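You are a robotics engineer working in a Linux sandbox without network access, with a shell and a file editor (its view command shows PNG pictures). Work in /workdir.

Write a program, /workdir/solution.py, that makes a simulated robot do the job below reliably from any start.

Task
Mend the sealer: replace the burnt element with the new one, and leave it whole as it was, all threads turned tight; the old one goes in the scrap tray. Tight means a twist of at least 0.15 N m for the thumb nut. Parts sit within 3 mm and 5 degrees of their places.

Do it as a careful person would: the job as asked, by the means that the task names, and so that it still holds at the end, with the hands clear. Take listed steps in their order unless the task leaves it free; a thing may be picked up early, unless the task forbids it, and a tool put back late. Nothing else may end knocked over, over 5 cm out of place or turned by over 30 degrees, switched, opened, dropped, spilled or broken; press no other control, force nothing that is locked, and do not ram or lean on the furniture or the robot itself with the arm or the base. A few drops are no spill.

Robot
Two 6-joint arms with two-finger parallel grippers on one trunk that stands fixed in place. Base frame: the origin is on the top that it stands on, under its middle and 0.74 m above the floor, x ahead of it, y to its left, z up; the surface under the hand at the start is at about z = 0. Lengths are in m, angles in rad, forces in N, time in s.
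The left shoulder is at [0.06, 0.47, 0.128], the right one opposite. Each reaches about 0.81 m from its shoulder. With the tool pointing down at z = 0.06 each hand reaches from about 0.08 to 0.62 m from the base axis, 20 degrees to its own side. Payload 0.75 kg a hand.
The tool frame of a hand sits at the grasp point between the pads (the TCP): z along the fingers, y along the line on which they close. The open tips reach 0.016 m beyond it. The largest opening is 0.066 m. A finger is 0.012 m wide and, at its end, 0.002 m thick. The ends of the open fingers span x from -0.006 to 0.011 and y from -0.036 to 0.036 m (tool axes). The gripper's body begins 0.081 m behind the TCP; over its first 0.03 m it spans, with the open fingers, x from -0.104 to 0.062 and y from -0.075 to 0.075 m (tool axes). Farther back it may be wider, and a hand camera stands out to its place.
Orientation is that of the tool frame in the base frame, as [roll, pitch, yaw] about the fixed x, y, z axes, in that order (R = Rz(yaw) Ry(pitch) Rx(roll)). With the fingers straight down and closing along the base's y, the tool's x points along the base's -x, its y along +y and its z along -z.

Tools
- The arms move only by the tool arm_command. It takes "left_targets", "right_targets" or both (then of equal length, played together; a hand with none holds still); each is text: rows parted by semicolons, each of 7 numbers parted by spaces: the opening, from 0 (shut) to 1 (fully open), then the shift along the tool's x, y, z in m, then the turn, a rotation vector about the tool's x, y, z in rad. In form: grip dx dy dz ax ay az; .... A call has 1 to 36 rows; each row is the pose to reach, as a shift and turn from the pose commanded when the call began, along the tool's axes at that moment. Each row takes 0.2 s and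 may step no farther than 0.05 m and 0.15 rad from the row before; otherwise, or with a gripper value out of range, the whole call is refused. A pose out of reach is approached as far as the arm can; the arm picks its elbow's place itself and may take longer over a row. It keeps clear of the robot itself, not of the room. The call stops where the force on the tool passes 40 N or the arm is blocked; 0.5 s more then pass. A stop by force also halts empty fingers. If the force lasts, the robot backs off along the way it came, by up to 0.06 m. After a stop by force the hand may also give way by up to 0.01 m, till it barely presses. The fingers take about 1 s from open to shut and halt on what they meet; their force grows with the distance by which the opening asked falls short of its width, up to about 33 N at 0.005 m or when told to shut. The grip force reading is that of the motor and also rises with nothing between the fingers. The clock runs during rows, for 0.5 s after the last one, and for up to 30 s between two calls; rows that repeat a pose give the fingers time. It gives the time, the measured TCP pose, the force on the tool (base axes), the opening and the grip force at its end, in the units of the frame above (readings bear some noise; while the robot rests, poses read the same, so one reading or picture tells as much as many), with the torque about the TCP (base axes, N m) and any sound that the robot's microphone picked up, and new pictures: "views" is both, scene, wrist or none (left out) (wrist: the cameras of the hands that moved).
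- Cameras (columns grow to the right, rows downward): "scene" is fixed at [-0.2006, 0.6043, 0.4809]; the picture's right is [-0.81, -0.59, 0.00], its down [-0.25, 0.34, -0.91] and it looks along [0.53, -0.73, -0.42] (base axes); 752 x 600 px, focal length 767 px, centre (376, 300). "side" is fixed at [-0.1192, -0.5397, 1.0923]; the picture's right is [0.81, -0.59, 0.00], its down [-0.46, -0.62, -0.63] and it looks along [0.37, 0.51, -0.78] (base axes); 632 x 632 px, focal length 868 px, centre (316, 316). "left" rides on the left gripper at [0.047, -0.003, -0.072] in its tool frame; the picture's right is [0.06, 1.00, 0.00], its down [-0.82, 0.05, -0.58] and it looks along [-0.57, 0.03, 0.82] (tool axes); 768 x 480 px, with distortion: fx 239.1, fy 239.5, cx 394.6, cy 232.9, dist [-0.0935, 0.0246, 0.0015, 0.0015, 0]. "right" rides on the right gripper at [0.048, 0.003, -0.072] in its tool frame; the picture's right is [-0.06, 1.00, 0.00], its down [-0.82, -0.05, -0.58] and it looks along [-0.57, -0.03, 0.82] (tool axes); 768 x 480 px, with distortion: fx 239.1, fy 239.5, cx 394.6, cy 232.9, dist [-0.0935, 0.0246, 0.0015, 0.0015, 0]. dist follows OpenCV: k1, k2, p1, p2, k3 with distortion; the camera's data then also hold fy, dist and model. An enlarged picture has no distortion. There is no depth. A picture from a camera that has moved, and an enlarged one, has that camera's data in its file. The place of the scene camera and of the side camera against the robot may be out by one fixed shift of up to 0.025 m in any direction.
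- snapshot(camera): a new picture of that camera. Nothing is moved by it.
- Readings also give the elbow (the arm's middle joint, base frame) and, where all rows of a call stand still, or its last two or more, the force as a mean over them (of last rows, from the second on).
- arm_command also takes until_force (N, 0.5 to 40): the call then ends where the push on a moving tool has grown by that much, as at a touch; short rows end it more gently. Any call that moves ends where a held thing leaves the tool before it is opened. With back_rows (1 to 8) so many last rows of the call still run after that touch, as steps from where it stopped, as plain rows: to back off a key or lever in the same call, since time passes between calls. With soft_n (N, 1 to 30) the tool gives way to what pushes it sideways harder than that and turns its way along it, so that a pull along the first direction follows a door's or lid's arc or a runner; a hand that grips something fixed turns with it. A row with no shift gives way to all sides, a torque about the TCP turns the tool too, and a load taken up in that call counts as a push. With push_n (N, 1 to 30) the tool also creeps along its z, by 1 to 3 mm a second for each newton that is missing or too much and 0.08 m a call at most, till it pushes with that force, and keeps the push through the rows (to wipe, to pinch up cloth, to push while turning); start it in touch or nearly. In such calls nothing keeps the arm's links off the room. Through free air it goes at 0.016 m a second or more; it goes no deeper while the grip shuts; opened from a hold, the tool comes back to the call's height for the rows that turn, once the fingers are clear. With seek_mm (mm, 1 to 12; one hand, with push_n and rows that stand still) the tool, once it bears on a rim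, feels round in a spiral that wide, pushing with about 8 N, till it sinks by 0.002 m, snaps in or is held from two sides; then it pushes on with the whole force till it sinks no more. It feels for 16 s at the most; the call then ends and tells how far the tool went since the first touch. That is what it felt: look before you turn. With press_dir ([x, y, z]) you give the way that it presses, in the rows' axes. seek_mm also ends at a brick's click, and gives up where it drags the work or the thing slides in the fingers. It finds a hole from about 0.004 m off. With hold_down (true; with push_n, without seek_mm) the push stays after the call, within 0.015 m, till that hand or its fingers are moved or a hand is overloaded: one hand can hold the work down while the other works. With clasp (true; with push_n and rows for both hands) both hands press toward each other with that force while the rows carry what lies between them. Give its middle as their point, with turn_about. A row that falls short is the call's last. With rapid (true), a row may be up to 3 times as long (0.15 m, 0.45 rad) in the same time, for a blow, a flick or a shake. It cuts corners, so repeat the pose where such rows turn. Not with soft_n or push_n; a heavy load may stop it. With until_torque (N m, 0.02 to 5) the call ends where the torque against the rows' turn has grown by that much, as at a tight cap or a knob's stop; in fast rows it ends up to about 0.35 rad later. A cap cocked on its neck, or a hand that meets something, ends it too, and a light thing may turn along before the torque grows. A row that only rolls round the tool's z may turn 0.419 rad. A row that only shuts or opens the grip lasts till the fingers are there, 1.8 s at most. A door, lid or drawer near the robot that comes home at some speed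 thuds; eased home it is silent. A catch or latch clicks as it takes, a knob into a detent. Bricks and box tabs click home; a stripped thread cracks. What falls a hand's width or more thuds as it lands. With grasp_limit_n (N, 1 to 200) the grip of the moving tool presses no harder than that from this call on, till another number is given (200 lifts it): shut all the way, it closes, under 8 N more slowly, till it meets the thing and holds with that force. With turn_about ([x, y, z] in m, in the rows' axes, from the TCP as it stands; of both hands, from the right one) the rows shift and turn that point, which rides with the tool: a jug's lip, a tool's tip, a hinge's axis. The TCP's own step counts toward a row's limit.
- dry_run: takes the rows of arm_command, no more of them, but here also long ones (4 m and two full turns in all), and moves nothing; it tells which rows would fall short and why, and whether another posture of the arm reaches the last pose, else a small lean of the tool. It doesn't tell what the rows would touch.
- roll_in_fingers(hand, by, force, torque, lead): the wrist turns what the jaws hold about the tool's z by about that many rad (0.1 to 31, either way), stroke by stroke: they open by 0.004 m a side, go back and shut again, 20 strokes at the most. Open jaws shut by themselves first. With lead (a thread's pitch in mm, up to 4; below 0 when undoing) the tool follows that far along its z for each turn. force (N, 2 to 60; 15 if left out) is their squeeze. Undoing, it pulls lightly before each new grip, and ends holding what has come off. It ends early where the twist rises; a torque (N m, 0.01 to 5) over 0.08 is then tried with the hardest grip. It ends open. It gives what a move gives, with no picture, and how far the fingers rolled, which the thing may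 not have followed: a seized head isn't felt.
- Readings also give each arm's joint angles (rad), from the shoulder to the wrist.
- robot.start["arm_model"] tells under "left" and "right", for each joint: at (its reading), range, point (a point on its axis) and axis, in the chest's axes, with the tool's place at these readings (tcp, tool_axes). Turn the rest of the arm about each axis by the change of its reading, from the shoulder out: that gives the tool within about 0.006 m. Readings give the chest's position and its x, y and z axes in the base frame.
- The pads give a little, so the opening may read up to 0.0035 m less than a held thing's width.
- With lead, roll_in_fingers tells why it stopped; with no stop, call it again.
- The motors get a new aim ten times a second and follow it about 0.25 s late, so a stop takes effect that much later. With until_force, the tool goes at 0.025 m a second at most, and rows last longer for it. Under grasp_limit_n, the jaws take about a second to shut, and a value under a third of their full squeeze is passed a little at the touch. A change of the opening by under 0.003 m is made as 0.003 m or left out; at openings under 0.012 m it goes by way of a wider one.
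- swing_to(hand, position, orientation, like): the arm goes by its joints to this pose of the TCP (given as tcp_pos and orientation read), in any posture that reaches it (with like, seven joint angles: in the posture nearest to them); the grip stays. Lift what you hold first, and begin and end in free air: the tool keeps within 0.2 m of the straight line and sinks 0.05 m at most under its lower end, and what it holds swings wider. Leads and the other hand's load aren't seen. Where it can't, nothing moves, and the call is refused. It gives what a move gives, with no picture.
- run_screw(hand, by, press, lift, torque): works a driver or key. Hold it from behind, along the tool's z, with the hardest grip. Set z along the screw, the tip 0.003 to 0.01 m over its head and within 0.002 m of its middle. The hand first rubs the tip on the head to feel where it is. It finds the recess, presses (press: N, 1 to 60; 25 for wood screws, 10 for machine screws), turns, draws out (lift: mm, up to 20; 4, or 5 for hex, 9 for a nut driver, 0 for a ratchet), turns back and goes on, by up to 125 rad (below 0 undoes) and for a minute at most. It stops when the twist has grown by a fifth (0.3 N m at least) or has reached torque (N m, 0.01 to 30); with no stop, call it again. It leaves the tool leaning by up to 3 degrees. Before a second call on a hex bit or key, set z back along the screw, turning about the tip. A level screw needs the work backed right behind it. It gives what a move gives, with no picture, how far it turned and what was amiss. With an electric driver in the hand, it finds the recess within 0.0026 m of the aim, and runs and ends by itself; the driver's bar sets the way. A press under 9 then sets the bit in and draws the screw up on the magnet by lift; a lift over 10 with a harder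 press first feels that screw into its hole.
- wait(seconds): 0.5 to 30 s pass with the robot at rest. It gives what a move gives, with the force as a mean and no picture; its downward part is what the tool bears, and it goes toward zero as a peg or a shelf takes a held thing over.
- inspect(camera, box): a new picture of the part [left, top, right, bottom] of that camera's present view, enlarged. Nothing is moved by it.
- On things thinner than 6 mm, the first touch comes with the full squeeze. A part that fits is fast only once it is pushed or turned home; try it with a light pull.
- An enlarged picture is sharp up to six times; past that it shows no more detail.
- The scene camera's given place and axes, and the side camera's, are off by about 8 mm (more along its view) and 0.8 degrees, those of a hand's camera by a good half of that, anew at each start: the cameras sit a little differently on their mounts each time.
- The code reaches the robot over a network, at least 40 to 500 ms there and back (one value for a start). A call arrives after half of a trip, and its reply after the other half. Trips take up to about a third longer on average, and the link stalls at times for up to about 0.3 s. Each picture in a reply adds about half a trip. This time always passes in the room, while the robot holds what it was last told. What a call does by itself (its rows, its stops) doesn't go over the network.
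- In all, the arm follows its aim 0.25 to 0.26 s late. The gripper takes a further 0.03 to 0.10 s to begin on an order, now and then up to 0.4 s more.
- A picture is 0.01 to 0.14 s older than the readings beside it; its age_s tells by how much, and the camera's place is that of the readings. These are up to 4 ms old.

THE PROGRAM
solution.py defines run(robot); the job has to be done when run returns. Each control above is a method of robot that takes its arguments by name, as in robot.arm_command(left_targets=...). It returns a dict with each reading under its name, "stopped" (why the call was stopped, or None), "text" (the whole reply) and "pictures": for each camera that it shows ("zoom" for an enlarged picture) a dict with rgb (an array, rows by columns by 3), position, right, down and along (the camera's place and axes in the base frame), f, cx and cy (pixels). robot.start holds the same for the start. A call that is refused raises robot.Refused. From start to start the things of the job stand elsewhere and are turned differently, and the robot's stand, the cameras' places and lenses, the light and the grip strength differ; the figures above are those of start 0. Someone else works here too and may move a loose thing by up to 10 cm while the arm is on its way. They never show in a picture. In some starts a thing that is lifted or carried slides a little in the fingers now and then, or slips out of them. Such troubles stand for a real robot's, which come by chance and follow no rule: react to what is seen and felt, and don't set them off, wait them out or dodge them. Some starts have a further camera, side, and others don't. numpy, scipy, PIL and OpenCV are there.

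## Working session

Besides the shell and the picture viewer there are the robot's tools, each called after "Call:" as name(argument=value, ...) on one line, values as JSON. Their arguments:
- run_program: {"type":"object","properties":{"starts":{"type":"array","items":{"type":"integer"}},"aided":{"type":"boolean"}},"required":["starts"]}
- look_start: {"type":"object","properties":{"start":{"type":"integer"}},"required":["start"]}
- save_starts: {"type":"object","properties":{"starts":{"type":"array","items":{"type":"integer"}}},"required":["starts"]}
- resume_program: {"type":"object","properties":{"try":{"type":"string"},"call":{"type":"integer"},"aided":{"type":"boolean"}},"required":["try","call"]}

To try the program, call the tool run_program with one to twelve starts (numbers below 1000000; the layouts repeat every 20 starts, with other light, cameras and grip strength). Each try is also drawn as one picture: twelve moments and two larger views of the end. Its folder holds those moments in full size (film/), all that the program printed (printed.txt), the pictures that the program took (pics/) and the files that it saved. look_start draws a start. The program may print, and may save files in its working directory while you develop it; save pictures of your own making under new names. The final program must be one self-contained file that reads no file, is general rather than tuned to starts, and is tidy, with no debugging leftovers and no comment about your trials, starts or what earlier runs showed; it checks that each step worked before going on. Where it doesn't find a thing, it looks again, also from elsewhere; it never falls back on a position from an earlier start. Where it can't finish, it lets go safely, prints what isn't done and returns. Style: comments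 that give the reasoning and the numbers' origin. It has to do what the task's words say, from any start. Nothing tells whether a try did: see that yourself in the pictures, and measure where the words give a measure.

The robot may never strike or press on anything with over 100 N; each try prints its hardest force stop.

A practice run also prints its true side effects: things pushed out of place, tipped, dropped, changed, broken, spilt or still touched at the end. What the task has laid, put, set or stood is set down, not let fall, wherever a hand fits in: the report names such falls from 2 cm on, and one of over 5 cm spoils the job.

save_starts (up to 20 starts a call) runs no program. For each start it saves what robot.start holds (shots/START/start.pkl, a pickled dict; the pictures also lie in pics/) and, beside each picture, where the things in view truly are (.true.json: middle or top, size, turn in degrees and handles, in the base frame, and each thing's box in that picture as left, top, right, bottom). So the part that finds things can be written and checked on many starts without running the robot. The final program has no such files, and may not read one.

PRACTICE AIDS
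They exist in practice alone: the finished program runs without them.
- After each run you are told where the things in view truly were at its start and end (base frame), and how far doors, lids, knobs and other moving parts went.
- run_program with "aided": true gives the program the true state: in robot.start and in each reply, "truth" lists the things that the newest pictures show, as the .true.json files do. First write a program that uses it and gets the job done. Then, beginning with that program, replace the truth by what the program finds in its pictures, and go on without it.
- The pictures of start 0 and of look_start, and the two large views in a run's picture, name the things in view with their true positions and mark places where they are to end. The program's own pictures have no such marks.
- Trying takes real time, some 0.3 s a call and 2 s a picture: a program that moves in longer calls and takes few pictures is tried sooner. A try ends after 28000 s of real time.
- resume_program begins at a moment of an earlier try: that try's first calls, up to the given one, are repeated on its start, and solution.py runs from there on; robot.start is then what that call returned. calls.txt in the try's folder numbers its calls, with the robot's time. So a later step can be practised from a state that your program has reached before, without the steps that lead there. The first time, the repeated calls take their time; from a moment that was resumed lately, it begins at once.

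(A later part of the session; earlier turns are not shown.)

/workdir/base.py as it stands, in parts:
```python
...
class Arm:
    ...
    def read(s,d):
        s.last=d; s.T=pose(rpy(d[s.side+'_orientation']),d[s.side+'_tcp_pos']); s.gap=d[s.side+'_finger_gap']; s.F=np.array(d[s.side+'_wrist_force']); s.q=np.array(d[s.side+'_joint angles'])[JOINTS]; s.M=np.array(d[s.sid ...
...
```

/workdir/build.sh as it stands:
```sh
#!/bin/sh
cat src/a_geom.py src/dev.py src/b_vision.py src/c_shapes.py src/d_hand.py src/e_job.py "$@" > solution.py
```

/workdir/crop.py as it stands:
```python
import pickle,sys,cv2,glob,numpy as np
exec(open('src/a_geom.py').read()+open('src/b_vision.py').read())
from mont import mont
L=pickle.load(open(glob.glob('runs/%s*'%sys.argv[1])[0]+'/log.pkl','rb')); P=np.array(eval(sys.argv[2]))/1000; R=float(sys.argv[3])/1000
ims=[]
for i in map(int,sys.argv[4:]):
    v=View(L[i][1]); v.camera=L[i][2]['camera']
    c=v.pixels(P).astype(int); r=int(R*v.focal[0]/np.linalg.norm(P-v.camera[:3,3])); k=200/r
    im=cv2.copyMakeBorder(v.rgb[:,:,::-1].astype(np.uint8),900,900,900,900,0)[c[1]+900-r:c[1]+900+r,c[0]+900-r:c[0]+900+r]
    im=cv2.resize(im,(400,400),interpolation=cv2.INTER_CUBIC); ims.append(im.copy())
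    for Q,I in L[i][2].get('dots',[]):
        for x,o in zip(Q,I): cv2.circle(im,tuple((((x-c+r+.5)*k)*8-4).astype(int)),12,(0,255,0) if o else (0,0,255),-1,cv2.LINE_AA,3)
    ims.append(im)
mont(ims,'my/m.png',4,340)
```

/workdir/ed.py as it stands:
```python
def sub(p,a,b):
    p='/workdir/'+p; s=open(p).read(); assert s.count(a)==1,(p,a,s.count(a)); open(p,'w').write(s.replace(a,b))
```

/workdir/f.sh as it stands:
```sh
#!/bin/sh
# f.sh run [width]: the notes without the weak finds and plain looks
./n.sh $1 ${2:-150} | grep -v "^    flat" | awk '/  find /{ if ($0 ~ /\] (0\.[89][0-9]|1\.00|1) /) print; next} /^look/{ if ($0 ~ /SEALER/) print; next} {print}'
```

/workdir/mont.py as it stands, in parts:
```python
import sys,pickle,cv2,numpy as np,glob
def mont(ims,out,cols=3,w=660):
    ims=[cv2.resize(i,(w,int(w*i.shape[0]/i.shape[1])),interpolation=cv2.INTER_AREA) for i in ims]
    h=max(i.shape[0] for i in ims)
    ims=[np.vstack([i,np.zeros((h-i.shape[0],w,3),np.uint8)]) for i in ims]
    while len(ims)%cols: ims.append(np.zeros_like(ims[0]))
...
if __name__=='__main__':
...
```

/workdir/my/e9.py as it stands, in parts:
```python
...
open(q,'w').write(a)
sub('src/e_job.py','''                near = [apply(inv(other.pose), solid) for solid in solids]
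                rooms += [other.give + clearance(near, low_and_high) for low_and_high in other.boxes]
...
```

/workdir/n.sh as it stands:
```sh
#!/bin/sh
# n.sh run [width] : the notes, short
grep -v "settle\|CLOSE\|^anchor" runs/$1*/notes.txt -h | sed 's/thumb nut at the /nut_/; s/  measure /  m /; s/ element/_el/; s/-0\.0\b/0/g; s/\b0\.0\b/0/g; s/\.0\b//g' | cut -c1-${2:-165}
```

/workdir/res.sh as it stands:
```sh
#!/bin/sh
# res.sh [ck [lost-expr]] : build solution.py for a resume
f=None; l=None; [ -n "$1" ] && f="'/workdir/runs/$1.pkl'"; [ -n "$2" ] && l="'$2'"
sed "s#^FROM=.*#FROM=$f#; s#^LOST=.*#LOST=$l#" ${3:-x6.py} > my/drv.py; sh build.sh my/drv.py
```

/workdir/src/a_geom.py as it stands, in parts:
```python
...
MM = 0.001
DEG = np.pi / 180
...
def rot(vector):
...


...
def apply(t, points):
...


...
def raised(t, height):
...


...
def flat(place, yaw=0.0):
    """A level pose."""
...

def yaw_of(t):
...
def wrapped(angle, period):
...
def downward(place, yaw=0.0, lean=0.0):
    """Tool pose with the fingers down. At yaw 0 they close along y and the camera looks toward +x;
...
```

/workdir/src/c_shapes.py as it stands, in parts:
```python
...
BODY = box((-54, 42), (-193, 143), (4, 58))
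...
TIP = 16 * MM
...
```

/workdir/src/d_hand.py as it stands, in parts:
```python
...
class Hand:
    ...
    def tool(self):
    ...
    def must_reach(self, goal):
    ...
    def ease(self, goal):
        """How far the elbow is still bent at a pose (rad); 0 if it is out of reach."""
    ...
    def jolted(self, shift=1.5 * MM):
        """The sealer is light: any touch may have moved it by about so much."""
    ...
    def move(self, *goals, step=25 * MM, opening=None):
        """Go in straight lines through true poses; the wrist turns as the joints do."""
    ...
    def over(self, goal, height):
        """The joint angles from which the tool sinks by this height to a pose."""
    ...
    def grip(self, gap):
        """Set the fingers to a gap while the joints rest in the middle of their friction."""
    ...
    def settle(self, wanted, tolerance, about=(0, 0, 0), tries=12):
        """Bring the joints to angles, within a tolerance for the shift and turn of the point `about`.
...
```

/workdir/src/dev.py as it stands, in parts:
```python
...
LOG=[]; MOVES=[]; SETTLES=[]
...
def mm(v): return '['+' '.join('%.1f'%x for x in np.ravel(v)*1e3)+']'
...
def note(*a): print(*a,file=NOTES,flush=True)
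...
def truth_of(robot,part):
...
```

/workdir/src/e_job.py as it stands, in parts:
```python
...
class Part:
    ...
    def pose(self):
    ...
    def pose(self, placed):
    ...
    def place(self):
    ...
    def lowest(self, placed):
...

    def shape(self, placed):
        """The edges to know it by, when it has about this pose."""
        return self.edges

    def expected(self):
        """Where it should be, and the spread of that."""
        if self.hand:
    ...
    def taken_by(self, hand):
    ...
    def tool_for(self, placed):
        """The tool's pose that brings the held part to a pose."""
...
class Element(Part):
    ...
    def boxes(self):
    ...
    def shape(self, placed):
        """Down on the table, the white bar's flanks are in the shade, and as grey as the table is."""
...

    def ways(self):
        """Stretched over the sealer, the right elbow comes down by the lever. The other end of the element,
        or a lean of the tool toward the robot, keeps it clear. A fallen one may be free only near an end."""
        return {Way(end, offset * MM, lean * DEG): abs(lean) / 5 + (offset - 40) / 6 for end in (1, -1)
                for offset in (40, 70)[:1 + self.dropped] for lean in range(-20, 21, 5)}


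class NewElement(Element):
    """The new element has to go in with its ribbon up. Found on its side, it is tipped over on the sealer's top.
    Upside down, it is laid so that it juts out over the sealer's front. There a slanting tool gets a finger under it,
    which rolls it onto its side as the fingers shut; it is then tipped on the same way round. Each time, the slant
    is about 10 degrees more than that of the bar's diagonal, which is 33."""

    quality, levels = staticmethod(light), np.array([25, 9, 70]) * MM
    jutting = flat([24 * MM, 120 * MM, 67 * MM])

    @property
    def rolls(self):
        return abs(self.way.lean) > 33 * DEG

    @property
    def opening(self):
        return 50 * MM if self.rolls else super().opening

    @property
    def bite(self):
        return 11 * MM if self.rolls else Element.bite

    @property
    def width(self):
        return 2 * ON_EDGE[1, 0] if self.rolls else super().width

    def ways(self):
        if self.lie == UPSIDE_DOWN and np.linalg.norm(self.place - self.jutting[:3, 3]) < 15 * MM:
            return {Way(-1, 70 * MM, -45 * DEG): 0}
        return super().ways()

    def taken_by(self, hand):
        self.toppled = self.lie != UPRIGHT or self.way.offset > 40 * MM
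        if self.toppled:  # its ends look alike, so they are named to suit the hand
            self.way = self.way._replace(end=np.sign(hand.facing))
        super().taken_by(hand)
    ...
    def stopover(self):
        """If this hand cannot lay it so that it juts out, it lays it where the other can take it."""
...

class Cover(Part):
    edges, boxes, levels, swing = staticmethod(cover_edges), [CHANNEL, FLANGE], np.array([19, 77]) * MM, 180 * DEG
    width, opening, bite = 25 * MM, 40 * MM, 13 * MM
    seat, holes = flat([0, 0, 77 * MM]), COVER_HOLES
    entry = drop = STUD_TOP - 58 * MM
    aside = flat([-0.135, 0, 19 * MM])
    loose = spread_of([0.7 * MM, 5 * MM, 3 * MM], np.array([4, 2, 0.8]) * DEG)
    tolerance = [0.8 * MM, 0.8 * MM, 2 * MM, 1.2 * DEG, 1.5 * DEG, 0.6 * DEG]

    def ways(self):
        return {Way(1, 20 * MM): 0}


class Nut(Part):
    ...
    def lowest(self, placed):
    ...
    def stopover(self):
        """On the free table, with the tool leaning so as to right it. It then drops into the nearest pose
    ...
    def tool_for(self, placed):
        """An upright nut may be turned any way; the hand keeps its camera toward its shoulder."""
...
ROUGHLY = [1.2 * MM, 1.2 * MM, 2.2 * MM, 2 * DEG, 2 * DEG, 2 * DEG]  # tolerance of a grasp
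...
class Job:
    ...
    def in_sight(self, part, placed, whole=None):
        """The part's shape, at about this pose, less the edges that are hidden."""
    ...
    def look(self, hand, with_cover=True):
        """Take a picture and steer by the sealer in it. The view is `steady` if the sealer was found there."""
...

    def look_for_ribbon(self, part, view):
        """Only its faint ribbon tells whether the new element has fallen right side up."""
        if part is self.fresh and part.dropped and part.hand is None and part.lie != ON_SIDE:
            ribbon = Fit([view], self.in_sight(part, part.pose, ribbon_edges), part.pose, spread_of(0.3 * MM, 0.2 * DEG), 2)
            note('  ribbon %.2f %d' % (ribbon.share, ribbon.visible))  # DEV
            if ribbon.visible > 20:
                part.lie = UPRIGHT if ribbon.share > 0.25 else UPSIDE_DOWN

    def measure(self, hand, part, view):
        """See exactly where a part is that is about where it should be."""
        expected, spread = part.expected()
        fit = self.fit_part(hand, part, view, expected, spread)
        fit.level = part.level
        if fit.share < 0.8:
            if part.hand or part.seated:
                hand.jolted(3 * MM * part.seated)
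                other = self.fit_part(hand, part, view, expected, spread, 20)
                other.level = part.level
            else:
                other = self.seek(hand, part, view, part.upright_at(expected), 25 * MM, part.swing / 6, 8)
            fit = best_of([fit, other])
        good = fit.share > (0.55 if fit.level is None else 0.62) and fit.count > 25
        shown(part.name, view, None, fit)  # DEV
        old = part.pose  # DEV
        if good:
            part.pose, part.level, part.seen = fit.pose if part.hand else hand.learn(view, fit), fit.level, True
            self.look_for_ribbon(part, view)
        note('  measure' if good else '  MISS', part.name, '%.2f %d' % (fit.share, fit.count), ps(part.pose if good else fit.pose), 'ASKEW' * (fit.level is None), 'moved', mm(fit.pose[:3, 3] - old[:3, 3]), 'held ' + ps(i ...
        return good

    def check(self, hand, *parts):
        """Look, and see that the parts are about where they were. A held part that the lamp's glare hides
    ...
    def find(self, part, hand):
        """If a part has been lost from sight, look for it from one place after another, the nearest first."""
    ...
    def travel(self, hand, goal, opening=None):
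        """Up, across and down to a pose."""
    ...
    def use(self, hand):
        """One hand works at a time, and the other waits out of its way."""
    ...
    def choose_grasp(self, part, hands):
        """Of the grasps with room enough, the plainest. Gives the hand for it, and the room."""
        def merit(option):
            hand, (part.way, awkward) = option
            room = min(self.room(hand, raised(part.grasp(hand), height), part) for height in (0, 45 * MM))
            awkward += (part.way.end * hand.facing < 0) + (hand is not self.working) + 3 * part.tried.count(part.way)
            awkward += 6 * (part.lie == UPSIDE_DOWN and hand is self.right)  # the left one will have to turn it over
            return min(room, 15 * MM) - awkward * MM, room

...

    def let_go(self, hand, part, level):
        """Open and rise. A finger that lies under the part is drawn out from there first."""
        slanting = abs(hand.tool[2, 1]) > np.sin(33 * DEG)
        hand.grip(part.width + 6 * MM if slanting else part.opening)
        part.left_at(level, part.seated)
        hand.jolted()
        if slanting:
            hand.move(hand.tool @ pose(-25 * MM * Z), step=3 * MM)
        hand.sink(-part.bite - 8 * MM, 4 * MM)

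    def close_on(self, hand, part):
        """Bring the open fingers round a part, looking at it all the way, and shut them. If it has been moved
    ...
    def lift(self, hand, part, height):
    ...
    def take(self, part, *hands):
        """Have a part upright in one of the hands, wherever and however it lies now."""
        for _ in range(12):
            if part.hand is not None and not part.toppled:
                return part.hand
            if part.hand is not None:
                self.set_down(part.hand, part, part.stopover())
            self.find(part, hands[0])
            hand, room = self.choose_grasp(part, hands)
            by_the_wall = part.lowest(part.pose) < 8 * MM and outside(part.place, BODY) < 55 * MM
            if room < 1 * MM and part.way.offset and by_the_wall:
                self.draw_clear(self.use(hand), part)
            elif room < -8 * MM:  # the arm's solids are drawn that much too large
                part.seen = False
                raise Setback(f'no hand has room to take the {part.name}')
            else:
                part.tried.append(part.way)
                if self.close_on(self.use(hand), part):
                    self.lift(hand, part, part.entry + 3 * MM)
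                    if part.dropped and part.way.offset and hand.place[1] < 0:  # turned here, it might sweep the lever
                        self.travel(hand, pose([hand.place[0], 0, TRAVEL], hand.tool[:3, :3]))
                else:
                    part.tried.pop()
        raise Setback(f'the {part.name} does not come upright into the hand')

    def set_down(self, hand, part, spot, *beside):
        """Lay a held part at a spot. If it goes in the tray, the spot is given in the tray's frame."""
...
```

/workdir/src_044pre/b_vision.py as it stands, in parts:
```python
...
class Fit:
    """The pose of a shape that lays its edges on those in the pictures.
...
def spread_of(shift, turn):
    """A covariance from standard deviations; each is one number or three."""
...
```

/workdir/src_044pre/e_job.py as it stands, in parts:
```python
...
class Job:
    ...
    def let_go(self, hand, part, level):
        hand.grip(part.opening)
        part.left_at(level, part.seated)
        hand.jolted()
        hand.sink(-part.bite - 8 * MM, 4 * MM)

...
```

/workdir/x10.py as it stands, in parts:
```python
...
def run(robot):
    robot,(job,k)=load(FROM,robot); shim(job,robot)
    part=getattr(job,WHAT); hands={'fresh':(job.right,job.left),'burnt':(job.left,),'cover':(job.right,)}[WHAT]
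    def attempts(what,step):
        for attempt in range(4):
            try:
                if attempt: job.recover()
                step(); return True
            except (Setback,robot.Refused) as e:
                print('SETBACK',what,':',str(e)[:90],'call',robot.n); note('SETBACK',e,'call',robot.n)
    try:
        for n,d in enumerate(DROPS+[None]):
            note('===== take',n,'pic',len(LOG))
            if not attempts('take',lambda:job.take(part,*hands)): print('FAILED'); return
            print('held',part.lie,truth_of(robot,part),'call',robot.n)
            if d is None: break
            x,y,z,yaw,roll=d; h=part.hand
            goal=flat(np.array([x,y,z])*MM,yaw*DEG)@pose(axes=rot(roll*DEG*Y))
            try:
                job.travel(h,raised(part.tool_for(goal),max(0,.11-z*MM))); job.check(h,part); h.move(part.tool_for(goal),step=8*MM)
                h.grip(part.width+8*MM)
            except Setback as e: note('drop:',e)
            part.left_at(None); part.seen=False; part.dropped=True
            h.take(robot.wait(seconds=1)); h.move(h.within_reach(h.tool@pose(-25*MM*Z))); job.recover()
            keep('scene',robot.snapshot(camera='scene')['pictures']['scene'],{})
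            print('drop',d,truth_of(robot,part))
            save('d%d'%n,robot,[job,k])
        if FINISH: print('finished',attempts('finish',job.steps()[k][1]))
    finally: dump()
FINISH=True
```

Call:
resume_program(try="042_start7", call=224, aided=true)

```text
start 7: the program ran to its end; ended at 699 s after 128 calls; force stops 0; side effects: none; picture: runs/049_start7/film.png
truly, at the start (base frame, m): new element middle [0.465, -0.102, 0.021], turned -89.0 degrees; element cover middle [0.278, -0.065, 0.067], turned -90.0 degrees; thumb nut middle [0.263, 0.005, 0.07], turned -90.0 degrees; thumb nut middle [0.263, -0.135, 0.07], turned -90.0 degrees; burnt element middle [0.297, -0.065, 0.069], turned -90.0 degrees; scrap top [0.327, 0.175, 0.004], turned -90.0 degrees; spare sealer arm middle [0.297, -0.35, 0.25], turned to 125.0 degrees (shut 0.0, open 125.0); spare sealer middle [0.291, -0.09, 0.056], turned -90.0 degrees; scrap tray middle [0.327, 0.175, 0.013], turned -90.0 degrees; element rest middle [0.465, -0.102, 0.008], turned -89.0 degrees; leaflet middle [0.648, 0.002, 0.133], turned -91.0 degrees; bottle cap middle [0.237, 0.405, 0.011], turned 90.0 degrees; refill bottle middle [0.327, 0.465, 0.07], turned -168.0 degrees; refill bottle middle [0.412, 0.465, 0.07], turned -121.0 degrees
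truly, at the end (base frame, m): new element middle [0.295, -0.065, 0.069], turned -89.0 degrees; element cover middle [0.142, -0.069, 0.009], turned -89.0 degrees; thumb nut middle [0.129, -0.211, 0.009], turned -67.0 degrees; thumb nut middle [0.179, -0.206, 0.009], turned -23.0 degrees; burnt element middle [0.329, 0.176, 0.009], turned 0.0 degrees; scrap top [0.327, 0.175, 0.004], turned -90.0 degrees; spare sealer middle [0.289, -0.09, 0.056], turned -89.0 degrees; element rest middle [0.468, -0.102, 0.008], turned -89.0 degrees; scrap tray middle [0.327, 0.175, 0.013], turned -90.0 degrees; bottle cap middle [0.237, 0.405, 0.011], turned 90.0 degrees; bottle cap middle [0.237, 0.465, 0.011], turned 90.0 degrees; refill bottle middle [0.327, 0.465, 0.07], turned -168.0 degrees; bottle cap middle [0.237, 0.525, 0.011], turned 90.0 degrees; leaflet middle [0.648, 0.002, 0.133], turned -91.0 degrees; refill bottle middle [0.412, 0.465, 0.07], turned -121.0 degrees; spare sealer arm middle [0.298, -0.35, 0.25], turned to 125.0 degrees (shut 0.0, open 125.0)
truly, parts that move: spare sealer arm turns from 0 (shut) to 125 (open) degrees: 125 at the start, 125 to 125 on the way, 125 at the end
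held upright TRUE [169.8 -40.1] top 50 yaw -1 tilt 17 call 240
drop (95, 0, 110, 0, -45) TRUE [66.2 -13.3] top 9 yaw -9 tilt 0
held upright TRUE [77.2 -12.5] top 23 yaw -7 tilt 11 call 288
drop (100, 20, 120, 15, -60) TRUE [111.2 45.0] top 9 yaw 20 tilt 0
held upright TRUE [112.3 45.9] top 34 yaw 20 tilt 3 call 316
drop (90, 10, 125, -15, -25) TRUE [99.5 4.2] top 9 yaw -9 tilt 0
held upright TRUE [102.6 7.1] top 34 yaw -10 tilt 1 call 341
finished True
```

```bash
cd /workdir && python - <<'EOF'
a=open('x10.py').read()
i=a.index("    try:\n        for n,d in"); j=a.index("        if FINISH:")
a=a[:i]+'''    try:
        h=job.take(part,*hands); part.dropped=True; job.look_for_ribbon=lambda *a:None
        part.lie=UPSIDE_DOWN; part.taken_by(h); job.set_down(h,part,part.stopover()); part.seen=True; part.level=.067
        print('jutting',truth_of(robot,part))
        h,room=job.choose_grasp(part,hands); job.close_on(job.use(h),part); job.lift(h,part,.01)
        print('rolled',part.lie,truth_of(robot,part),'gap',mm(h.gap))
        job.set_down(h,part,flat(np.array([110,30,14])*MM,10*DEG)); del job.look_for_ribbon
        print('laid',truth_of(robot,part),'call',robot.n); note('===== real','pic',len(LOG))
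'''+a[j:]
open('x11.py','w').write(a)
EOF
./res.sh 042_start7/ck_6 "" x11.py
```

```text
(no output)
```

Call:
resume_program(try="042_start7", call=224, aided=true)

```text
start 7: the program ran to its end; ended at 724 s after 185 calls; force stops 0; side effects: sp heater is still touched; picture: runs/050_start7/film.png
truly, at the start (base frame, m): new element middle [0.465, -0.102, 0.021], turned -89.0 degrees; element cover middle [0.278, -0.065, 0.067], turned -90.0 degrees; thumb nut middle [0.263, 0.005, 0.07], turned -90.0 degrees; thumb nut middle [0.263, -0.135, 0.07], turned -90.0 degrees; burnt element middle [0.297, -0.065, 0.069], turned -90.0 degrees; scrap top [0.327, 0.175, 0.004], turned -90.0 degrees; spare sealer arm middle [0.297, -0.35, 0.25], turned to 125.0 degrees (shut 0.0, open 125.0); spare sealer middle [0.291, -0.09, 0.056], turned -90.0 degrees; scrap tray middle [0.327, 0.175, 0.013], turned -90.0 degrees; element rest middle [0.465, -0.102, 0.008], turned -89.0 degrees; leaflet middle [0.648, 0.002, 0.133], turned -91.0 degrees; bottle cap middle [0.237, 0.405, 0.011], turned 90.0 degrees; refill bottle middle [0.327, 0.465, 0.07], turned -168.0 degrees; refill bottle middle [0.412, 0.465, 0.07], turned -121.0 degrees
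truly, at the end (base frame, m): new element middle [0.316, -0.066, 0.063], turned 90.0 degrees; element cover middle [0.142, -0.069, 0.009], turned -89.0 degrees; thumb nut middle [0.129, -0.211, 0.009], turned -67.0 degrees; thumb nut middle [0.179, -0.206, 0.009], turned -23.0 degrees; burnt element middle [0.329, 0.176, 0.009], turned 0.0 degrees; scrap top [0.327, 0.175, 0.004], turned -90.0 degrees; spare sealer middle [0.289, -0.09, 0.056], turned -89.0 degrees; element rest middle [0.465, -0.102, 0.008], turned -89.0 degrees; bottle cap middle [0.237, 0.405, 0.011], turned 90.0 degrees; scrap tray middle [0.327, 0.175, 0.013], turned -90.0 degrees; refill bottle middle [0.327, 0.465, 0.07], turned -168.0 degrees; bottle cap middle [0.237, 0.465, 0.011], turned 90.0 degrees; spare sealer arm middle [0.298, -0.35, 0.25], turned to 125.0 degrees (shut 0.0, open 125.0); leaflet middle [0.648, 0.002, 0.133], turned -91.0 degrees; bottle cap middle [0.237, 0.525, 0.011], turned 90.0 degrees; refill bottle middle [0.412, 0.465, 0.07], turned -121.0 degrees
truly, parts that move: spare sealer arm turns from 0 (shut) to 125 (open) degrees: 125 at the start, 125 to 125 on the way, 125 at the end
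jutting TRUE [25.5 118.5] top 67 yaw 180 tilt 0
rolled on its side TRUE [36.5 118.3] top 99 yaw 181 tilt 39 gap [7.8]
laid TRUE [109.0 31.0] top 14 yaw 190 tilt 90 call 275
SETBACK finish : the fingers missed the new element call 326
SETBACK finish : the fingers missed the new element call 361
SETBACK finish : the fingers missed the new element call 392
SETBACK finish : the fingers missed the new element call 409
finished None
```

```bash
cd /workdir && ./f.sh 050 160 | sed 's/new_el //; s/ moved [^]]*]//' | tail -n +8 | head -80
```

```text
  grasp off by [-0.2 0.2 1.7][0.2 -0.1 0.2]
  gap [13]
  m 0.94 185 [167.8 -38.4 47.5][0.1 -15.2 -0.9]  held [-0.5 1 3.7][0.5 -0.1 -0.2] TRUE [169.8 -40.1] top 50 yaw -1 tilt 18
  m 0.93 122 [22.7 113.7 179.8][-0.9 0 0.1]  held [0.3 -1 3.9][-0.7 0 -0.1] TRUE [24.4 112.5] top 181 yaw 180 tilt 3
  m 1.00 131 [24.5 118.3 92.4][-0.7 0.1 -0.1]  held [0.3 -1 4][-0.8 0 -0.1] TRUE [25.5 117.5] top 93 yaw 179 tilt 3
  set down [0.9 -0.4 4.6][-0.2 -0.1 0] [ -9.5 -16.9   3.7]
grasp left (Way(end=-1, offset=0.07, lean=-0.7853981633974483), 0) [14 16.5]
sealer 0.94 154 [1.1 0.1 -0.5][-0.1 -0.1 0.3]
  m 0.87 130 [24.1 119.4 66.9][-0.1 0 -0.2]   TRUE [25.5 118.5] top 67 yaw 180 tilt 0
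  m 0.90 139 [23.9 119.7 66.8][-0.1 0 -0.3]   TRUE [25.5 118.5] top 67 yaw 180 tilt 0
  m 0.87 116 [23.7 119.6 66.9][-0.1 0 -0.4]   TRUE [25.5 118.5] top 67 yaw 180 tilt 0
  grasp off by [1 1 0.5][-0.1 0.1 -0.2]
  gap [9.4]
  m 0.82 111 [37.8 119.2 92.9][-2 43.3 1.3]  held [1.3 -0.3 7.2][-2 0 0.7] TRUE [36.5 118.3] top 99 yaw 181 tilt 39
  m 0.63 85 [108.8 29.6 113.6][-4.1 -0.1 10.3]  held [1.1 -0.4 -0.4][-6.4 0 0.9] TRUE [109 29] top 126 yaw 189 tilt 83
  m 0.71 97 [111.6 28.8 49.2][3.5 0.2 9.6]  held [1.6 -0.9 5.5][-2.8 0 0.6] TRUE [111 29] top 61 yaw 189 tilt 83
  set down [-0.4 0.5 2.9][0.6 0.2 0.1] [-2.6  3.   8.1]
===== real pic 15
sealer 0.95 194 [-0.1 0.1 0.5][0.2 0.1 0.2]
  find upright [10] 0.83 70 [111.6 30.7 9.5][-2.2 19.2 9.6] ASKEW TRUE [109 31] top 14 yaw 190 tilt 90
  find on its side [15] 1.00 130 [108 30.9 14.6][0 0 10]  TRUE [109 31] top 14 yaw 190 tilt 90
  find upside down [10] 0.94 78 [113.8 25.1 7.8][4.8 18.9 16.5] ASKEW TRUE [109 31] top 14 yaw 190 tilt 90
grasp right (Way(end=1, offset=0.04, lean=0), 0) [15 15]
  m 1.00 130 [109.2 31.3 14.9][-0.1 0 9.8]   TRUE [109 31] top 14 yaw 190 tilt 90
  m 0.99 129 [108.7 31.7 15][0 0 9.9]   TRUE [109 31] top 14 yaw 190 tilt 90
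  m 1.00 130 [108.6 31.5 15][0 0 9.9]   TRUE [109 31] top 14 yaw 190 tilt 90
  grasp off by [0 0.1 -0.3][-1 0.2 0.3]
  gap [7.8]
  m 1.00 128 [109.6 32.3 36.8][0.6 0.7 9.7]  held [0.2 -0.2 -1.3][0.9 -0.3 0] TRUE [109 32] top 37 yaw 189 tilt 89
  m 0.96 123 [23.4 0 177.7][-0.5 -41.2 0.1]  held [0.3 -0.1 -1.5][0.9 -0.3 0] TRUE [27.4 -0.6] top 182 yaw 179 tilt 132
  m 0.95 123 [23.6 1.1 100.4][0 -41.6 0.6]  held [0.3 -0.2 -1.8][1 -0.3 0.1] TRUE [27.4 0.4] top 105 yaw 180 tilt 132
  set down [-0.7 -1 0.9][-0.1 0.5 -0.2] [-1.1 -6.2  1.6]
  find on its side [74] 0.94 121 [25.9 -0.9 67.3][0 -0.1 0] ASKEW TRUE [23.4 -1.5] top 67 yaw 180 tilt 180
  find upside down [69] 0.85 120 [24.8 -7 64.3][9.1 -21.1 2.2] ASKEW TRUE [23.4 -1.5] top 67 yaw 180 tilt 180
grasp right (Way(end=1, offset=0.04, lean=0), 0) [3 3]
  m 0.90 84 [25.5 -0.8 67.2][-0.1 -0.2 0.2] ASKEW  TRUE [23.4 -1.5] top 67 yaw 180 tilt 180
  m 0.97 89 [25.1 -0.3 70.3][-2.2 1.6 -0.1] ASKEW  TRUE [23.4 -1.5] top 67 yaw 180 tilt 180
  m 0.84 92 [24.4 0.5 75.4][-5.2 2.5 -0.5] ASKEW  TRUE [23.4 -1.5] top 67 yaw 180 tilt 180
  grasp off by [-0.6 -0.5 -0.5][-0.8 -0.8 -0.3]
  gap [0]
SETBACK the fingers missed the call 326
sealer 0.94 171 [0.6 -0.2 0.4][0 0 0]
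grasp right (Way(end=1, offset=0.04, lean=0.17453292519943295), 2) [13 15.3]
  m 0.87 108 [23.7 1.3 78][-6.9 10.7 -1.7] ASKEW  TRUE [23.4 -1.5] top 67 yaw 180 tilt 180
  m 0.83 112 [24.1 2.6 79.5][-8.2 14.2 -1.8] ASKEW  TRUE [23.4 -1.5] top 67 yaw 180 tilt 180
  m 0.91 97 [24.7 -24.9 78.5][-2.3 18.9 -0.2] ASKEW  TRUE [23.4 -1.5] top 67 yaw 180 tilt 180
grasp right (Way(end=1, offset=0.04, lean=0.3490658503988659), 4) [11 15.2]
  m 0.88 130 [24.2 -1.5 82.1][1.3 17 0.5] ASKEW  TRUE [23.4 -1.5] top 67 yaw 180 tilt 180
grasp right (Way(end=-1, offset=0.04, lean=0), 0) [12.3 13.3]
  m 0.82 110 [29.2 -1.8 88.5][-2.4 27.8 0.1] ASKEW  TRUE [23.4 -1.5] top 67 yaw 180 tilt 180
  m 0.86 121 [32.4 -1.8 86.3][0.7 33.7 0.1] ASKEW  TRUE [23.4 -1.5] top 67 yaw 180 tilt 180
  m 0.79 84 [35.1 -3 84.4][2.1 32 -0.5] ASKEW  TRUE [23.4 -1.5] top 67 yaw 180 tilt 180
  grasp off by [-0.1 1.1 0.3][-0.5 -1.5 0.4]
  gap [0]
SETBACK the fingers missed the call 361
sealer 0.92 154 [-0.2 -0.4 0.2][-0.2 0 0.3]
grasp right (Way(end=-1, offset=0.04, lean=0.17453292519943295), 2) [11.5 14.5]
  m 0.87 118 [28 -2 76.9][5.2 35.9 0] ASKEW  TRUE [23.4 -1.5] top 67 yaw 180 tilt 180
  m 0.88 125 [27.1 -2.1 72.7][2.5 40.2 0] ASKEW  TRUE [23.4 -1.5] top 67 yaw 180 tilt 180
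  m 0.86 127 [26.5 -1.2 70.5][0.9 45.4 0] ASKEW  TRUE [23.4 -1.5] top 67 yaw 180 tilt 180
grasp right (Way(end=1, offset=0.04, lean=0.3490658503988659), 4) [1.4 5.4]
  m 0.91 125 [25.9 -0.8 68][0.1 39.4 0.2] ASKEW  TRUE [23.4 -1.5] top 67 yaw 180 tilt 180
  m 0.86 127 [27.2 -0.3 71.6][-2.8 40.3 0.1] ASKEW  TRUE [23.4 -1.5] top 67 yaw 180 tilt 180
  m 0.85 126 [26.1 -0.4 69][-0.5 40.3 0.1] ASKEW  TRUE [23.4 -1.5] top 67 yaw 180 tilt 180
  grasp off by [0.3 0.4 -0.9][-1.7 2.1 0.1]
  gap [13.8]
SETBACK the fingers missed the call 392
sealer 0.95 196 [-0.3 0.1 -0.2][-0.1 0.2 0.1]
grasp right (Way(end=1, offset=0.04, lean=0.3490658503988659), 4) [-1.8 5.2]
  m 0.90 127 [24.6 -0.5 69.4][-0.9 38 -0.4] ASKEW  TRUE [21.4 -1.5] top 67 yaw 179 tilt 180
  m 0.89 131 [24.7 -0.3 70.1][-1.3 38 -0.4] ASKEW  TRUE [21.4 -1.5] top 67 yaw 179 tilt 180
  m 0.83 123 [24.4 -0.5 68.8][-0.1 39.6 -0.3] ASKEW  TRUE [21.4 -1.5] top 67 yaw 179 tilt 180
  grasp off by [-0.1 0.3 -1.3][-0.2 0.3 0.1]
  gap [13.5]
SETBACK the fingers missed the call 409
```

```bash
cd /workdir && ./n.sh 050 60 | grep -n "^look" | sed -n '14,26p' | tr '\n' ';' | cut -c1-900; python crop.py 050 '23,30,67' 60 23 24 25 12 13 9
```

```text
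34:look 13 l 0.99 95 moved [-0.5 0 0.3] [96.3 98.7 119.3][-0.7 ;36:look 14 l 0.67 28 moved [0 0 0.3] [98.8 98.5 53.9][-0.9 6.2];41:look 15 r 0.94 193 moved [0 0.7 -0.3] [-20.1 -38.7 184.9][-0;42:look 16 r 1.00 153 moved [-0.2 -0.4 0.4] [39.7 -0.4 150.1][1;67:look 17 r 1.00 21 moved [0.5 0 -0.4] [116.1 -8.9 67.7][0 0] ;69:look 18 r 0.00 0 moved [0 0 0] [115.8 -8.7 37.6][-0.3 -0.2] ;71:look 19 r 0.00 0 moved [0 0 0] [113.1 -10.2 24.1][-1.5 -1.1];75:look 20 r 1.00 11 moved [0 0 0] [116.3 -6.9 46.8][-1 -0.4] g;77:look 21 r 0.91 116 moved [-0.4 -0.4 -0.5] [16.2 -39.6 185.8];79:look 22 r 0.86 74 moved [0.5 0 0] [16.5 -38.6 108.6][37.9 -0;82:look 23 r 0.94 193 moved [-0.2 -0.1 -0.5] [-19.6 -39.3 185.1;107:look 24 r 1.00 167 moved [0.1 0.4 0.3] [26.2 -40.3 120.7][0 ;109:look 25 r 0.99 153 moved [-0.2 0.2 0.2] [27 -39.3 93.5][1.8 ;
```

View /workdir/my/m.png

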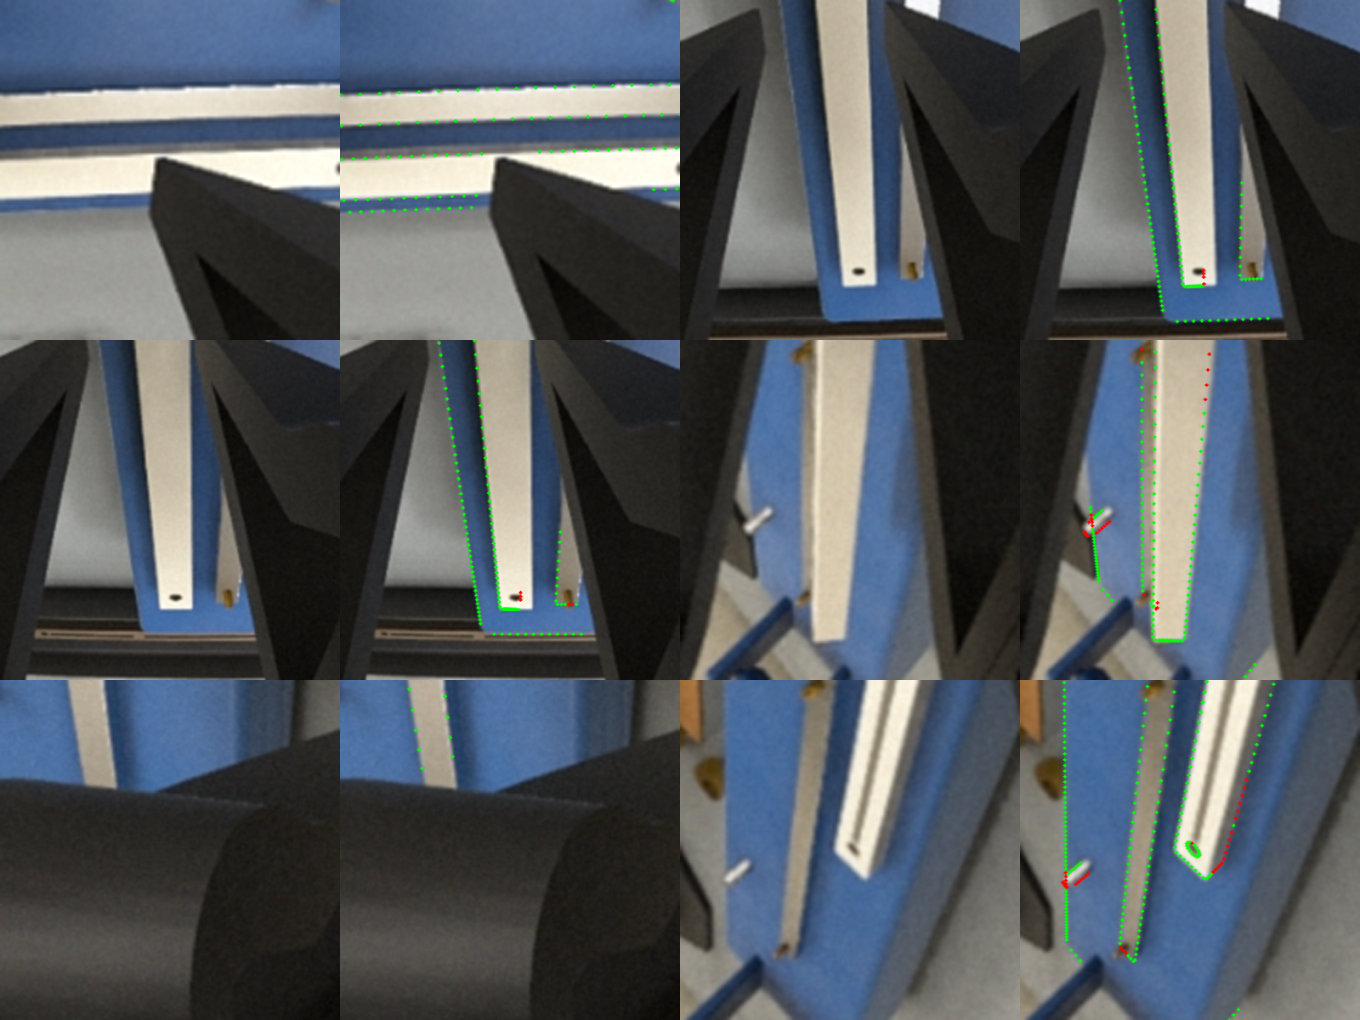

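```bash
cd /workdir && cat > my/e10.py <<'EOF'
from ed import sub
p='src/e_job.py'
sub(p,'''    def shape(self, placed):
        """Down on the table, the white bar's flanks are in the shade, and as grey as the table is."""
        return partial(element_edges, quality=self.quality, lie=self.lie, flanks=self.quality is warm or placed[2, 3] > 20 * MM)

''','')
sub(p,'''    def ways(self):
        if self.lie == UPSIDE_DOWN and np''','''    def shape(self, placed):
        """Wherever it has fallen, its upper face stands out; its flanks may be as grey as what they lie on."""
        return partial(element_edges, quality=light, lie=self.lie, flanks=not self.dropped or self.hand is not None)

    def ways(self):
        if self.lie == UPSIDE_DOWN and np''')
a=open(p).read()
i=a.index("    def look_for_ribbon("); j=a.index("    def measure(")
a=a[:i]+'''    def look_for_ribbon(self, part, view, known=False):
        """Only its faint ribbon tells that the new element has fallen right side up. Once seen, that is `known`."""
        if part is self.fresh and part.dropped and part.hand is None and part.lie != ON_SIDE and not known:
            ribbon = Fit([view], self.in_sight(part, part.pose, ribbon_edges), part.pose, spread_of(0.3 * MM, 0.2 * DEG), 2)
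            note('  ribbon %d of %d' % (ribbon.count, ribbon.visible))  # DEV
            part.lie = UPRIGHT if ribbon.count > 15 else UPSIDE_DOWN

'''+a[j:]
a=a.replace('''fit.level, True
            self.look_for_ribbon(part, view)
''','''fit.level, True
            self.look_for_ribbon(part, view, known=part.lie == UPRIGHT)
''')
open(p,'w').write(a)
sub('x11.py',"lambda *a:None","lambda *a,**k:None")
EOF
PYTHONPATH=. python my/e10.py; grep -n "look_for_ribbon" src/e_job.py; ./res.sh 042_start7/ck_6 "" x11.py
```

```text
489:    def look_for_ribbon(self, part, view, known=False):
514:            self.look_for_ribbon(part, view, known=part.lie == UPRIGHT)
589:                self.look_for_ribbon(part, view)
```

Call:
resume_program(try="042_start7", call=224, aided=true)

```text
start 7: the program crashed; ended at 428 s after 39 calls; force stops 0; side effects: sp heater is still touched; picture: runs/051_start7/film.png
truly, at the start (base frame, m): new element middle [0.465, -0.102, 0.021], turned -89.0 degrees; element cover middle [0.278, -0.065, 0.067], turned -90.0 degrees; thumb nut middle [0.263, 0.005, 0.07], turned -90.0 degrees; thumb nut middle [0.263, -0.135, 0.07], turned -90.0 degrees; burnt element middle [0.297, -0.065, 0.069], turned -90.0 degrees; scrap top [0.327, 0.175, 0.004], turned -90.0 degrees; spare sealer arm middle [0.297, -0.35, 0.25], turned to 125.0 degrees (shut 0.0, open 125.0); spare sealer middle [0.291, -0.09, 0.056], turned -90.0 degrees; scrap tray middle [0.327, 0.175, 0.013], turned -90.0 degrees; element rest middle [0.465, -0.102, 0.008], turned -89.0 degrees; leaflet middle [0.648, 0.002, 0.133], turned -91.0 degrees; bottle cap middle [0.237, 0.405, 0.011], turned 90.0 degrees; refill bottle middle [0.327, 0.465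, 0.07], turned -168.0 degrees; refill bottle middle [0.412, 0.465, 0.07], turned -121.0 degrees
truly, at the end (base frame, m): new element middle [0.32, 0.054, 0.063], turned 91.0 degrees; element cover middle [0.142, -0.069, 0.009], turned -89.0 degrees; thumb nut middle [0.129, -0.211, 0.009], turned -67.0 degrees; thumb nut middle [0.179, -0.206, 0.009], turned -23.0 degrees; burnt element middle [0.329, 0.176, 0.009], turned 0.0 degrees; scrap top [0.327, 0.175, 0.004], turned -90.0 degrees; scrap tray middle [0.327, 0.175, 0.013], turned -90.0 degrees; spare sealer arm middle [0.298, -0.35, 0.25], turned to 125.0 degrees (shut 0.0, open 125.0); spare sealer middle [0.289, -0.09, 0.056], turned -89.0 degrees; element rest middle [0.465, -0.102, 0.008], turned -89.0 degrees; bottle cap middle [0.237, 0.405, 0.011], turned 90.0 degrees; leaflet middle [0.648, 0.002, 0.133], turned -91.0 degrees; refill bottle middle [0.327, 0.465, 0.07], turned -168.0 degrees; refill bottle middle [0.412, 0.465, 0.07], turned -121.0 degrees; bottle cap middle [0.237, 0.465, 0.011], turned 90.0 degrees; bottle cap middle [0.237, 0.525, 0.011], turned 90.0 degrees
truly, parts that move: spare sealer arm turns from 0 (shut) to 125 (open) degrees: 125 at the start, 125 to 125 on the way, 125 at the end
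jutting TRUE [25.5 118.5] top 67 yaw 179 tilt 0
Traceback (most recent call last):
  File "solution.py", line 2088, in run
    h,room=job.choose_grasp(part,hands); job.close_on(job.use(h),part); job.lift(h,part,.01)
                                         ~~~~~~~~~~~~^^^^^^^^^^^^^^^^^
  File "solution.py", line 1757, in close_on
    raise Setback(f'the fingers missed the {part.name}')
<run_path>.Setback: the fingers missed the new element
```

```bash
cd /workdir && ./f.sh 051 160 | sed 's/new_el //; s/ moved [^]]*]//' | sed -n '/== real/,$p' | tail -n +16 | head -70
```

```text
(no output)
```

```bash
cd /workdir && ./n.sh 051 160 | tail -12; python mont.py runs/051_start7 2 10 11
```

```text
  set down [1 -1.1 3.9][-0.1 -0.2 0] [ -8.  -15.3   2.4]
grasp left (Way(end=-1, offset=0.07, lean=-0.7853981633974483), 0) [14 16]
sealer 0.94 179 [0.9 0.2 -0.8][-0.1 0.1 0.3]
look 8 l 0.93 178 moved [0 0.2 0.3] [-20.1 99.6 185.8][-0.1 0.1] gap 65.8 
look 9 l 0.86 189 moved [0.6 1 -0.7] [33.7 191.2 116.9][-40.1 -0.2] gap 49.9 
  m new_el 1.00 135 [24.5 119.1 67][0 0 -0.2]  moved [-0.5 -0.3 -4.1]  TRUE [25.5 118.5] top 67 yaw 179 tilt 0
look 10 l 0.83 182 moved [-0.1 0.1 0.2] [34.4 187.2 89][-39.1 -1] gap 49.9 
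  m new_el 0.99 140 [24.4 119.3 66.9][-0.1 0 -0.2]  moved [-0.2 0.1 -0.2]  TRUE [25.5 118.5] top 67 yaw 179 tilt 0
look 11 l 0.79 170 moved [0.1 0 0.3] [33.3 189.8 69.4][-40.5 0.7] gap 49.9 
  m new_el 0.93 108 [24.4 119.3 67][-0.1 0 -0.2]  moved [-0.1 0 0.1]  TRUE [25.5 118.5] top 67 yaw 179 tilt 0
  grasp off by [-0.7 0.6 -0.5][-0.1 0.8 -0.2]
  gap [14.8]
```

View /workdir/my/m.png

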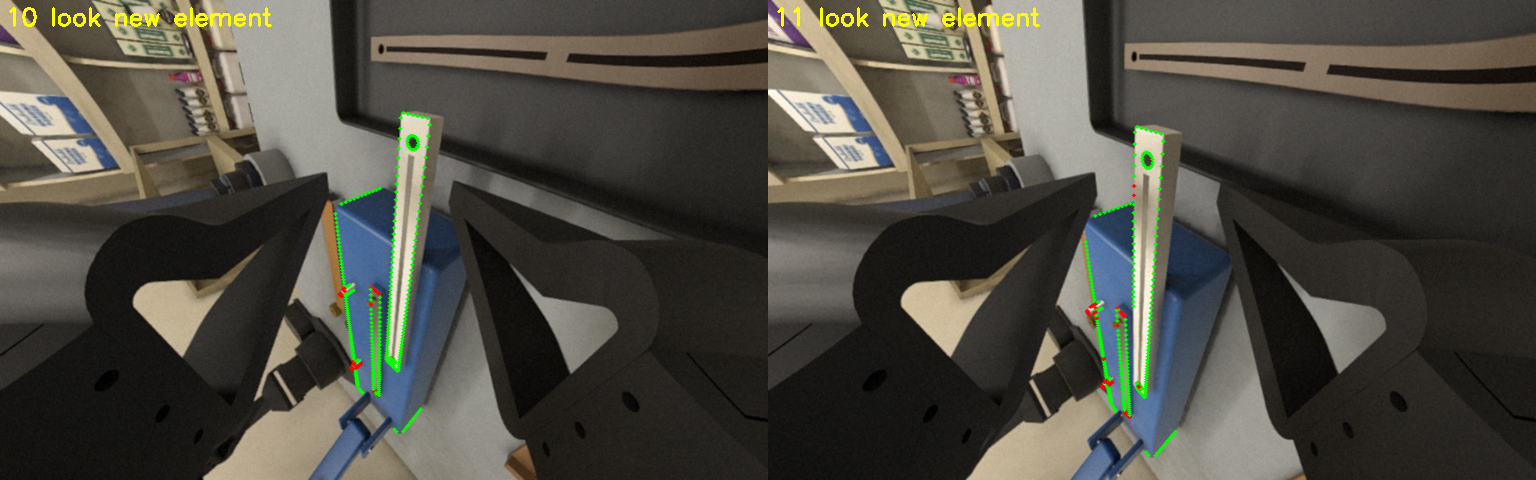

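```bash
cd /workdir && cat > my/e11.py <<'EOF'
from ed import sub
p='src/e_job.py'
a=open(p).read()
i=a.index("class NewElement("); j=a.index("class Cover(Part)")
a=a[:i]+'''class NewElement(Element):
    """The new element has to go in with its ribbon up. If it has fallen otherwise, it is laid on the free strip
    beside the rail so that it juts out over the sealer's front. There a hand can turn it over."""

    quality, levels = staticmethod(light), np.array([25, 9, 70]) * MM
    jutting = np.array([24, 120]) * MM

    def shape(self, placed):
        """Wherever it has fallen, its upper face stands out; its flanks may be as grey as what they lie on."""
        return partial(element_edges, quality=light, lie=self.lie, flanks=not self.dropped or self.hand is not None)

    def taken_by(self, hand):
        self.toppled = self.lie != UPRIGHT or self.way.offset > 40 * MM
        if self.toppled:  # its ends look alike, so they are named to suit the hand
            self.way = self.way._replace(end=np.sign(hand.facing))
        super().taken_by(hand)

    def stopover(self):
        """If this hand does not reach the front, it lays the bar where the other one can take it."""
        front, middle = (flat([self.jutting[0], y, BODY[1, 2] - self.boxes[0][0, 2]]) for y in (self.jutting[1], 0))
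        return front if self.lie != UPRIGHT and self.hand.ease(self.tool_for(front)) > 0.45 else middle

    def ready_to_turn(self):
        return self.lie != UPRIGHT and np.linalg.norm(self.place[:2] - self.jutting) < 12 * MM


'''+a[j:]
open(p,'w').write(a)
sub(p,'''        """Open and rise. A finger that lies under the part is drawn out from there first."""
        slanting = abs(hand.tool[2, 1]) > np.sin(33 * DEG)
        hand.grip(part.width + 6 * MM if slanting else part.opening)
''','''        hand.grip(part.opening)
''')
sub(p,'''        if slanting:
            hand.move(hand.tool @ pose(-25 * MM * Z), step=3 * MM)
''','')
sub(p,"awkward += 6 * (part.lie == UPSIDE_DOWN and hand is self.right)  # the left one will have to turn it over","awkward += 6 * (part.lie != UPRIGHT and hand is self.right)  # the left one will have to turn it over")
sub(p,'''    def let_go(self, hand, part, level):''','''    def turn_over(self, hand, bar):
        """Take the bar's jutting end with the tool slanting 45 degrees away from the robot, and swing it to 45 degrees
        toward it. The pads hold two opposite edges, so the bar turns by a quarter; if they slip flat, it goes 45 degrees
        farther and falls on by itself. Always turned the same way, it comes upright in three turns at the most."""
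        def slanting(angle, middle, yaw=0.0):
            return flat(middle, yaw) @ pose(70 * MM * Y, rot(angle * DEG * Y)) @ downward((TIP - 6.5 * MM) * Z, -90 * DEG)

        def grasp():
            return slanting(45, apply(bar.pose, bar.boxes[0].mean(0)), wrapped(yaw_of(bar.pose), np.pi))

        self.travel(hand, raised(grasp(), 45 * MM), 50 * MM)  # opened so wide, the lower finger passes beside the bar
        for height in (20 * MM, 0):
            self.check(hand, bar)
            hand.move(raised(grasp(), height), step=6 * MM)
        hand.settle(hand.must_reach(grasp()), ROUGHLY)
        hand.grip(0)
        note('  turning gap', mm(hand.gap))  # DEV
        bar.seen = False
        middle = np.array([bar.jutting[0] + 2 * MM, bar.place[1], BODY[1, 2] + 9 * MM])  # its edges just clear of the top
        hand.move(*[raised(slanting(angle, middle), 10 * MM) for angle in (45, 0, -45)], step=6 * MM)
        self.look(hand)
        hand.move(slanting(-45, middle), step=4 * MM)
        hand.settle(hand.must_reach(slanting(-45, middle)), ROUGHLY)
        note('  turned gap', mm(hand.gap), truth_of(self.robot, bar))  # DEV
        hand.grip(50 * MM)
        hand.jolted()
        hand.move(hand.tool @ pose(-35 * MM * Z), step=8 * MM)
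        self.find(bar, hand)

    def let_go(self, hand, part, level):''')
sub(p,'''            self.find(part, hands[0])
            hand, room =''','''            self.find(part, hands[0])
            if part is self.fresh and part.ready_to_turn():
                self.turn_over(self.use(self.left), part)
                continue
            hand, room =''')
a=open('x11.py').read()
i=a.index("        h=job.take(part,*hands); part.dropped"); j=a.index("        print('laid'")
a=a[:i]+'''        h=job.take(part,*hands); part.dropped=True
        job.set_down(h,part,flat(np.array([24,120,67])*MM))
        job.turn_over(job.use(job.left),part); print('turned',part.lie,truth_of(robot,part))
        h,room=job.choose_grasp(part,hands); job.close_on(job.use(h),part); job.lift(h,part,.01)
        job.set_down(h,part,flat(np.array([110,-20,-part.lowest(np.eye(4))*1e3])*MM,10*DEG))
'''+a[j:]
open('x11.py','w').write(a)
EOF
PYTHONPATH=. python my/e11.py; ./res.sh 042_start7/ck_6 "" x11.py
```

```text
(no output)
```

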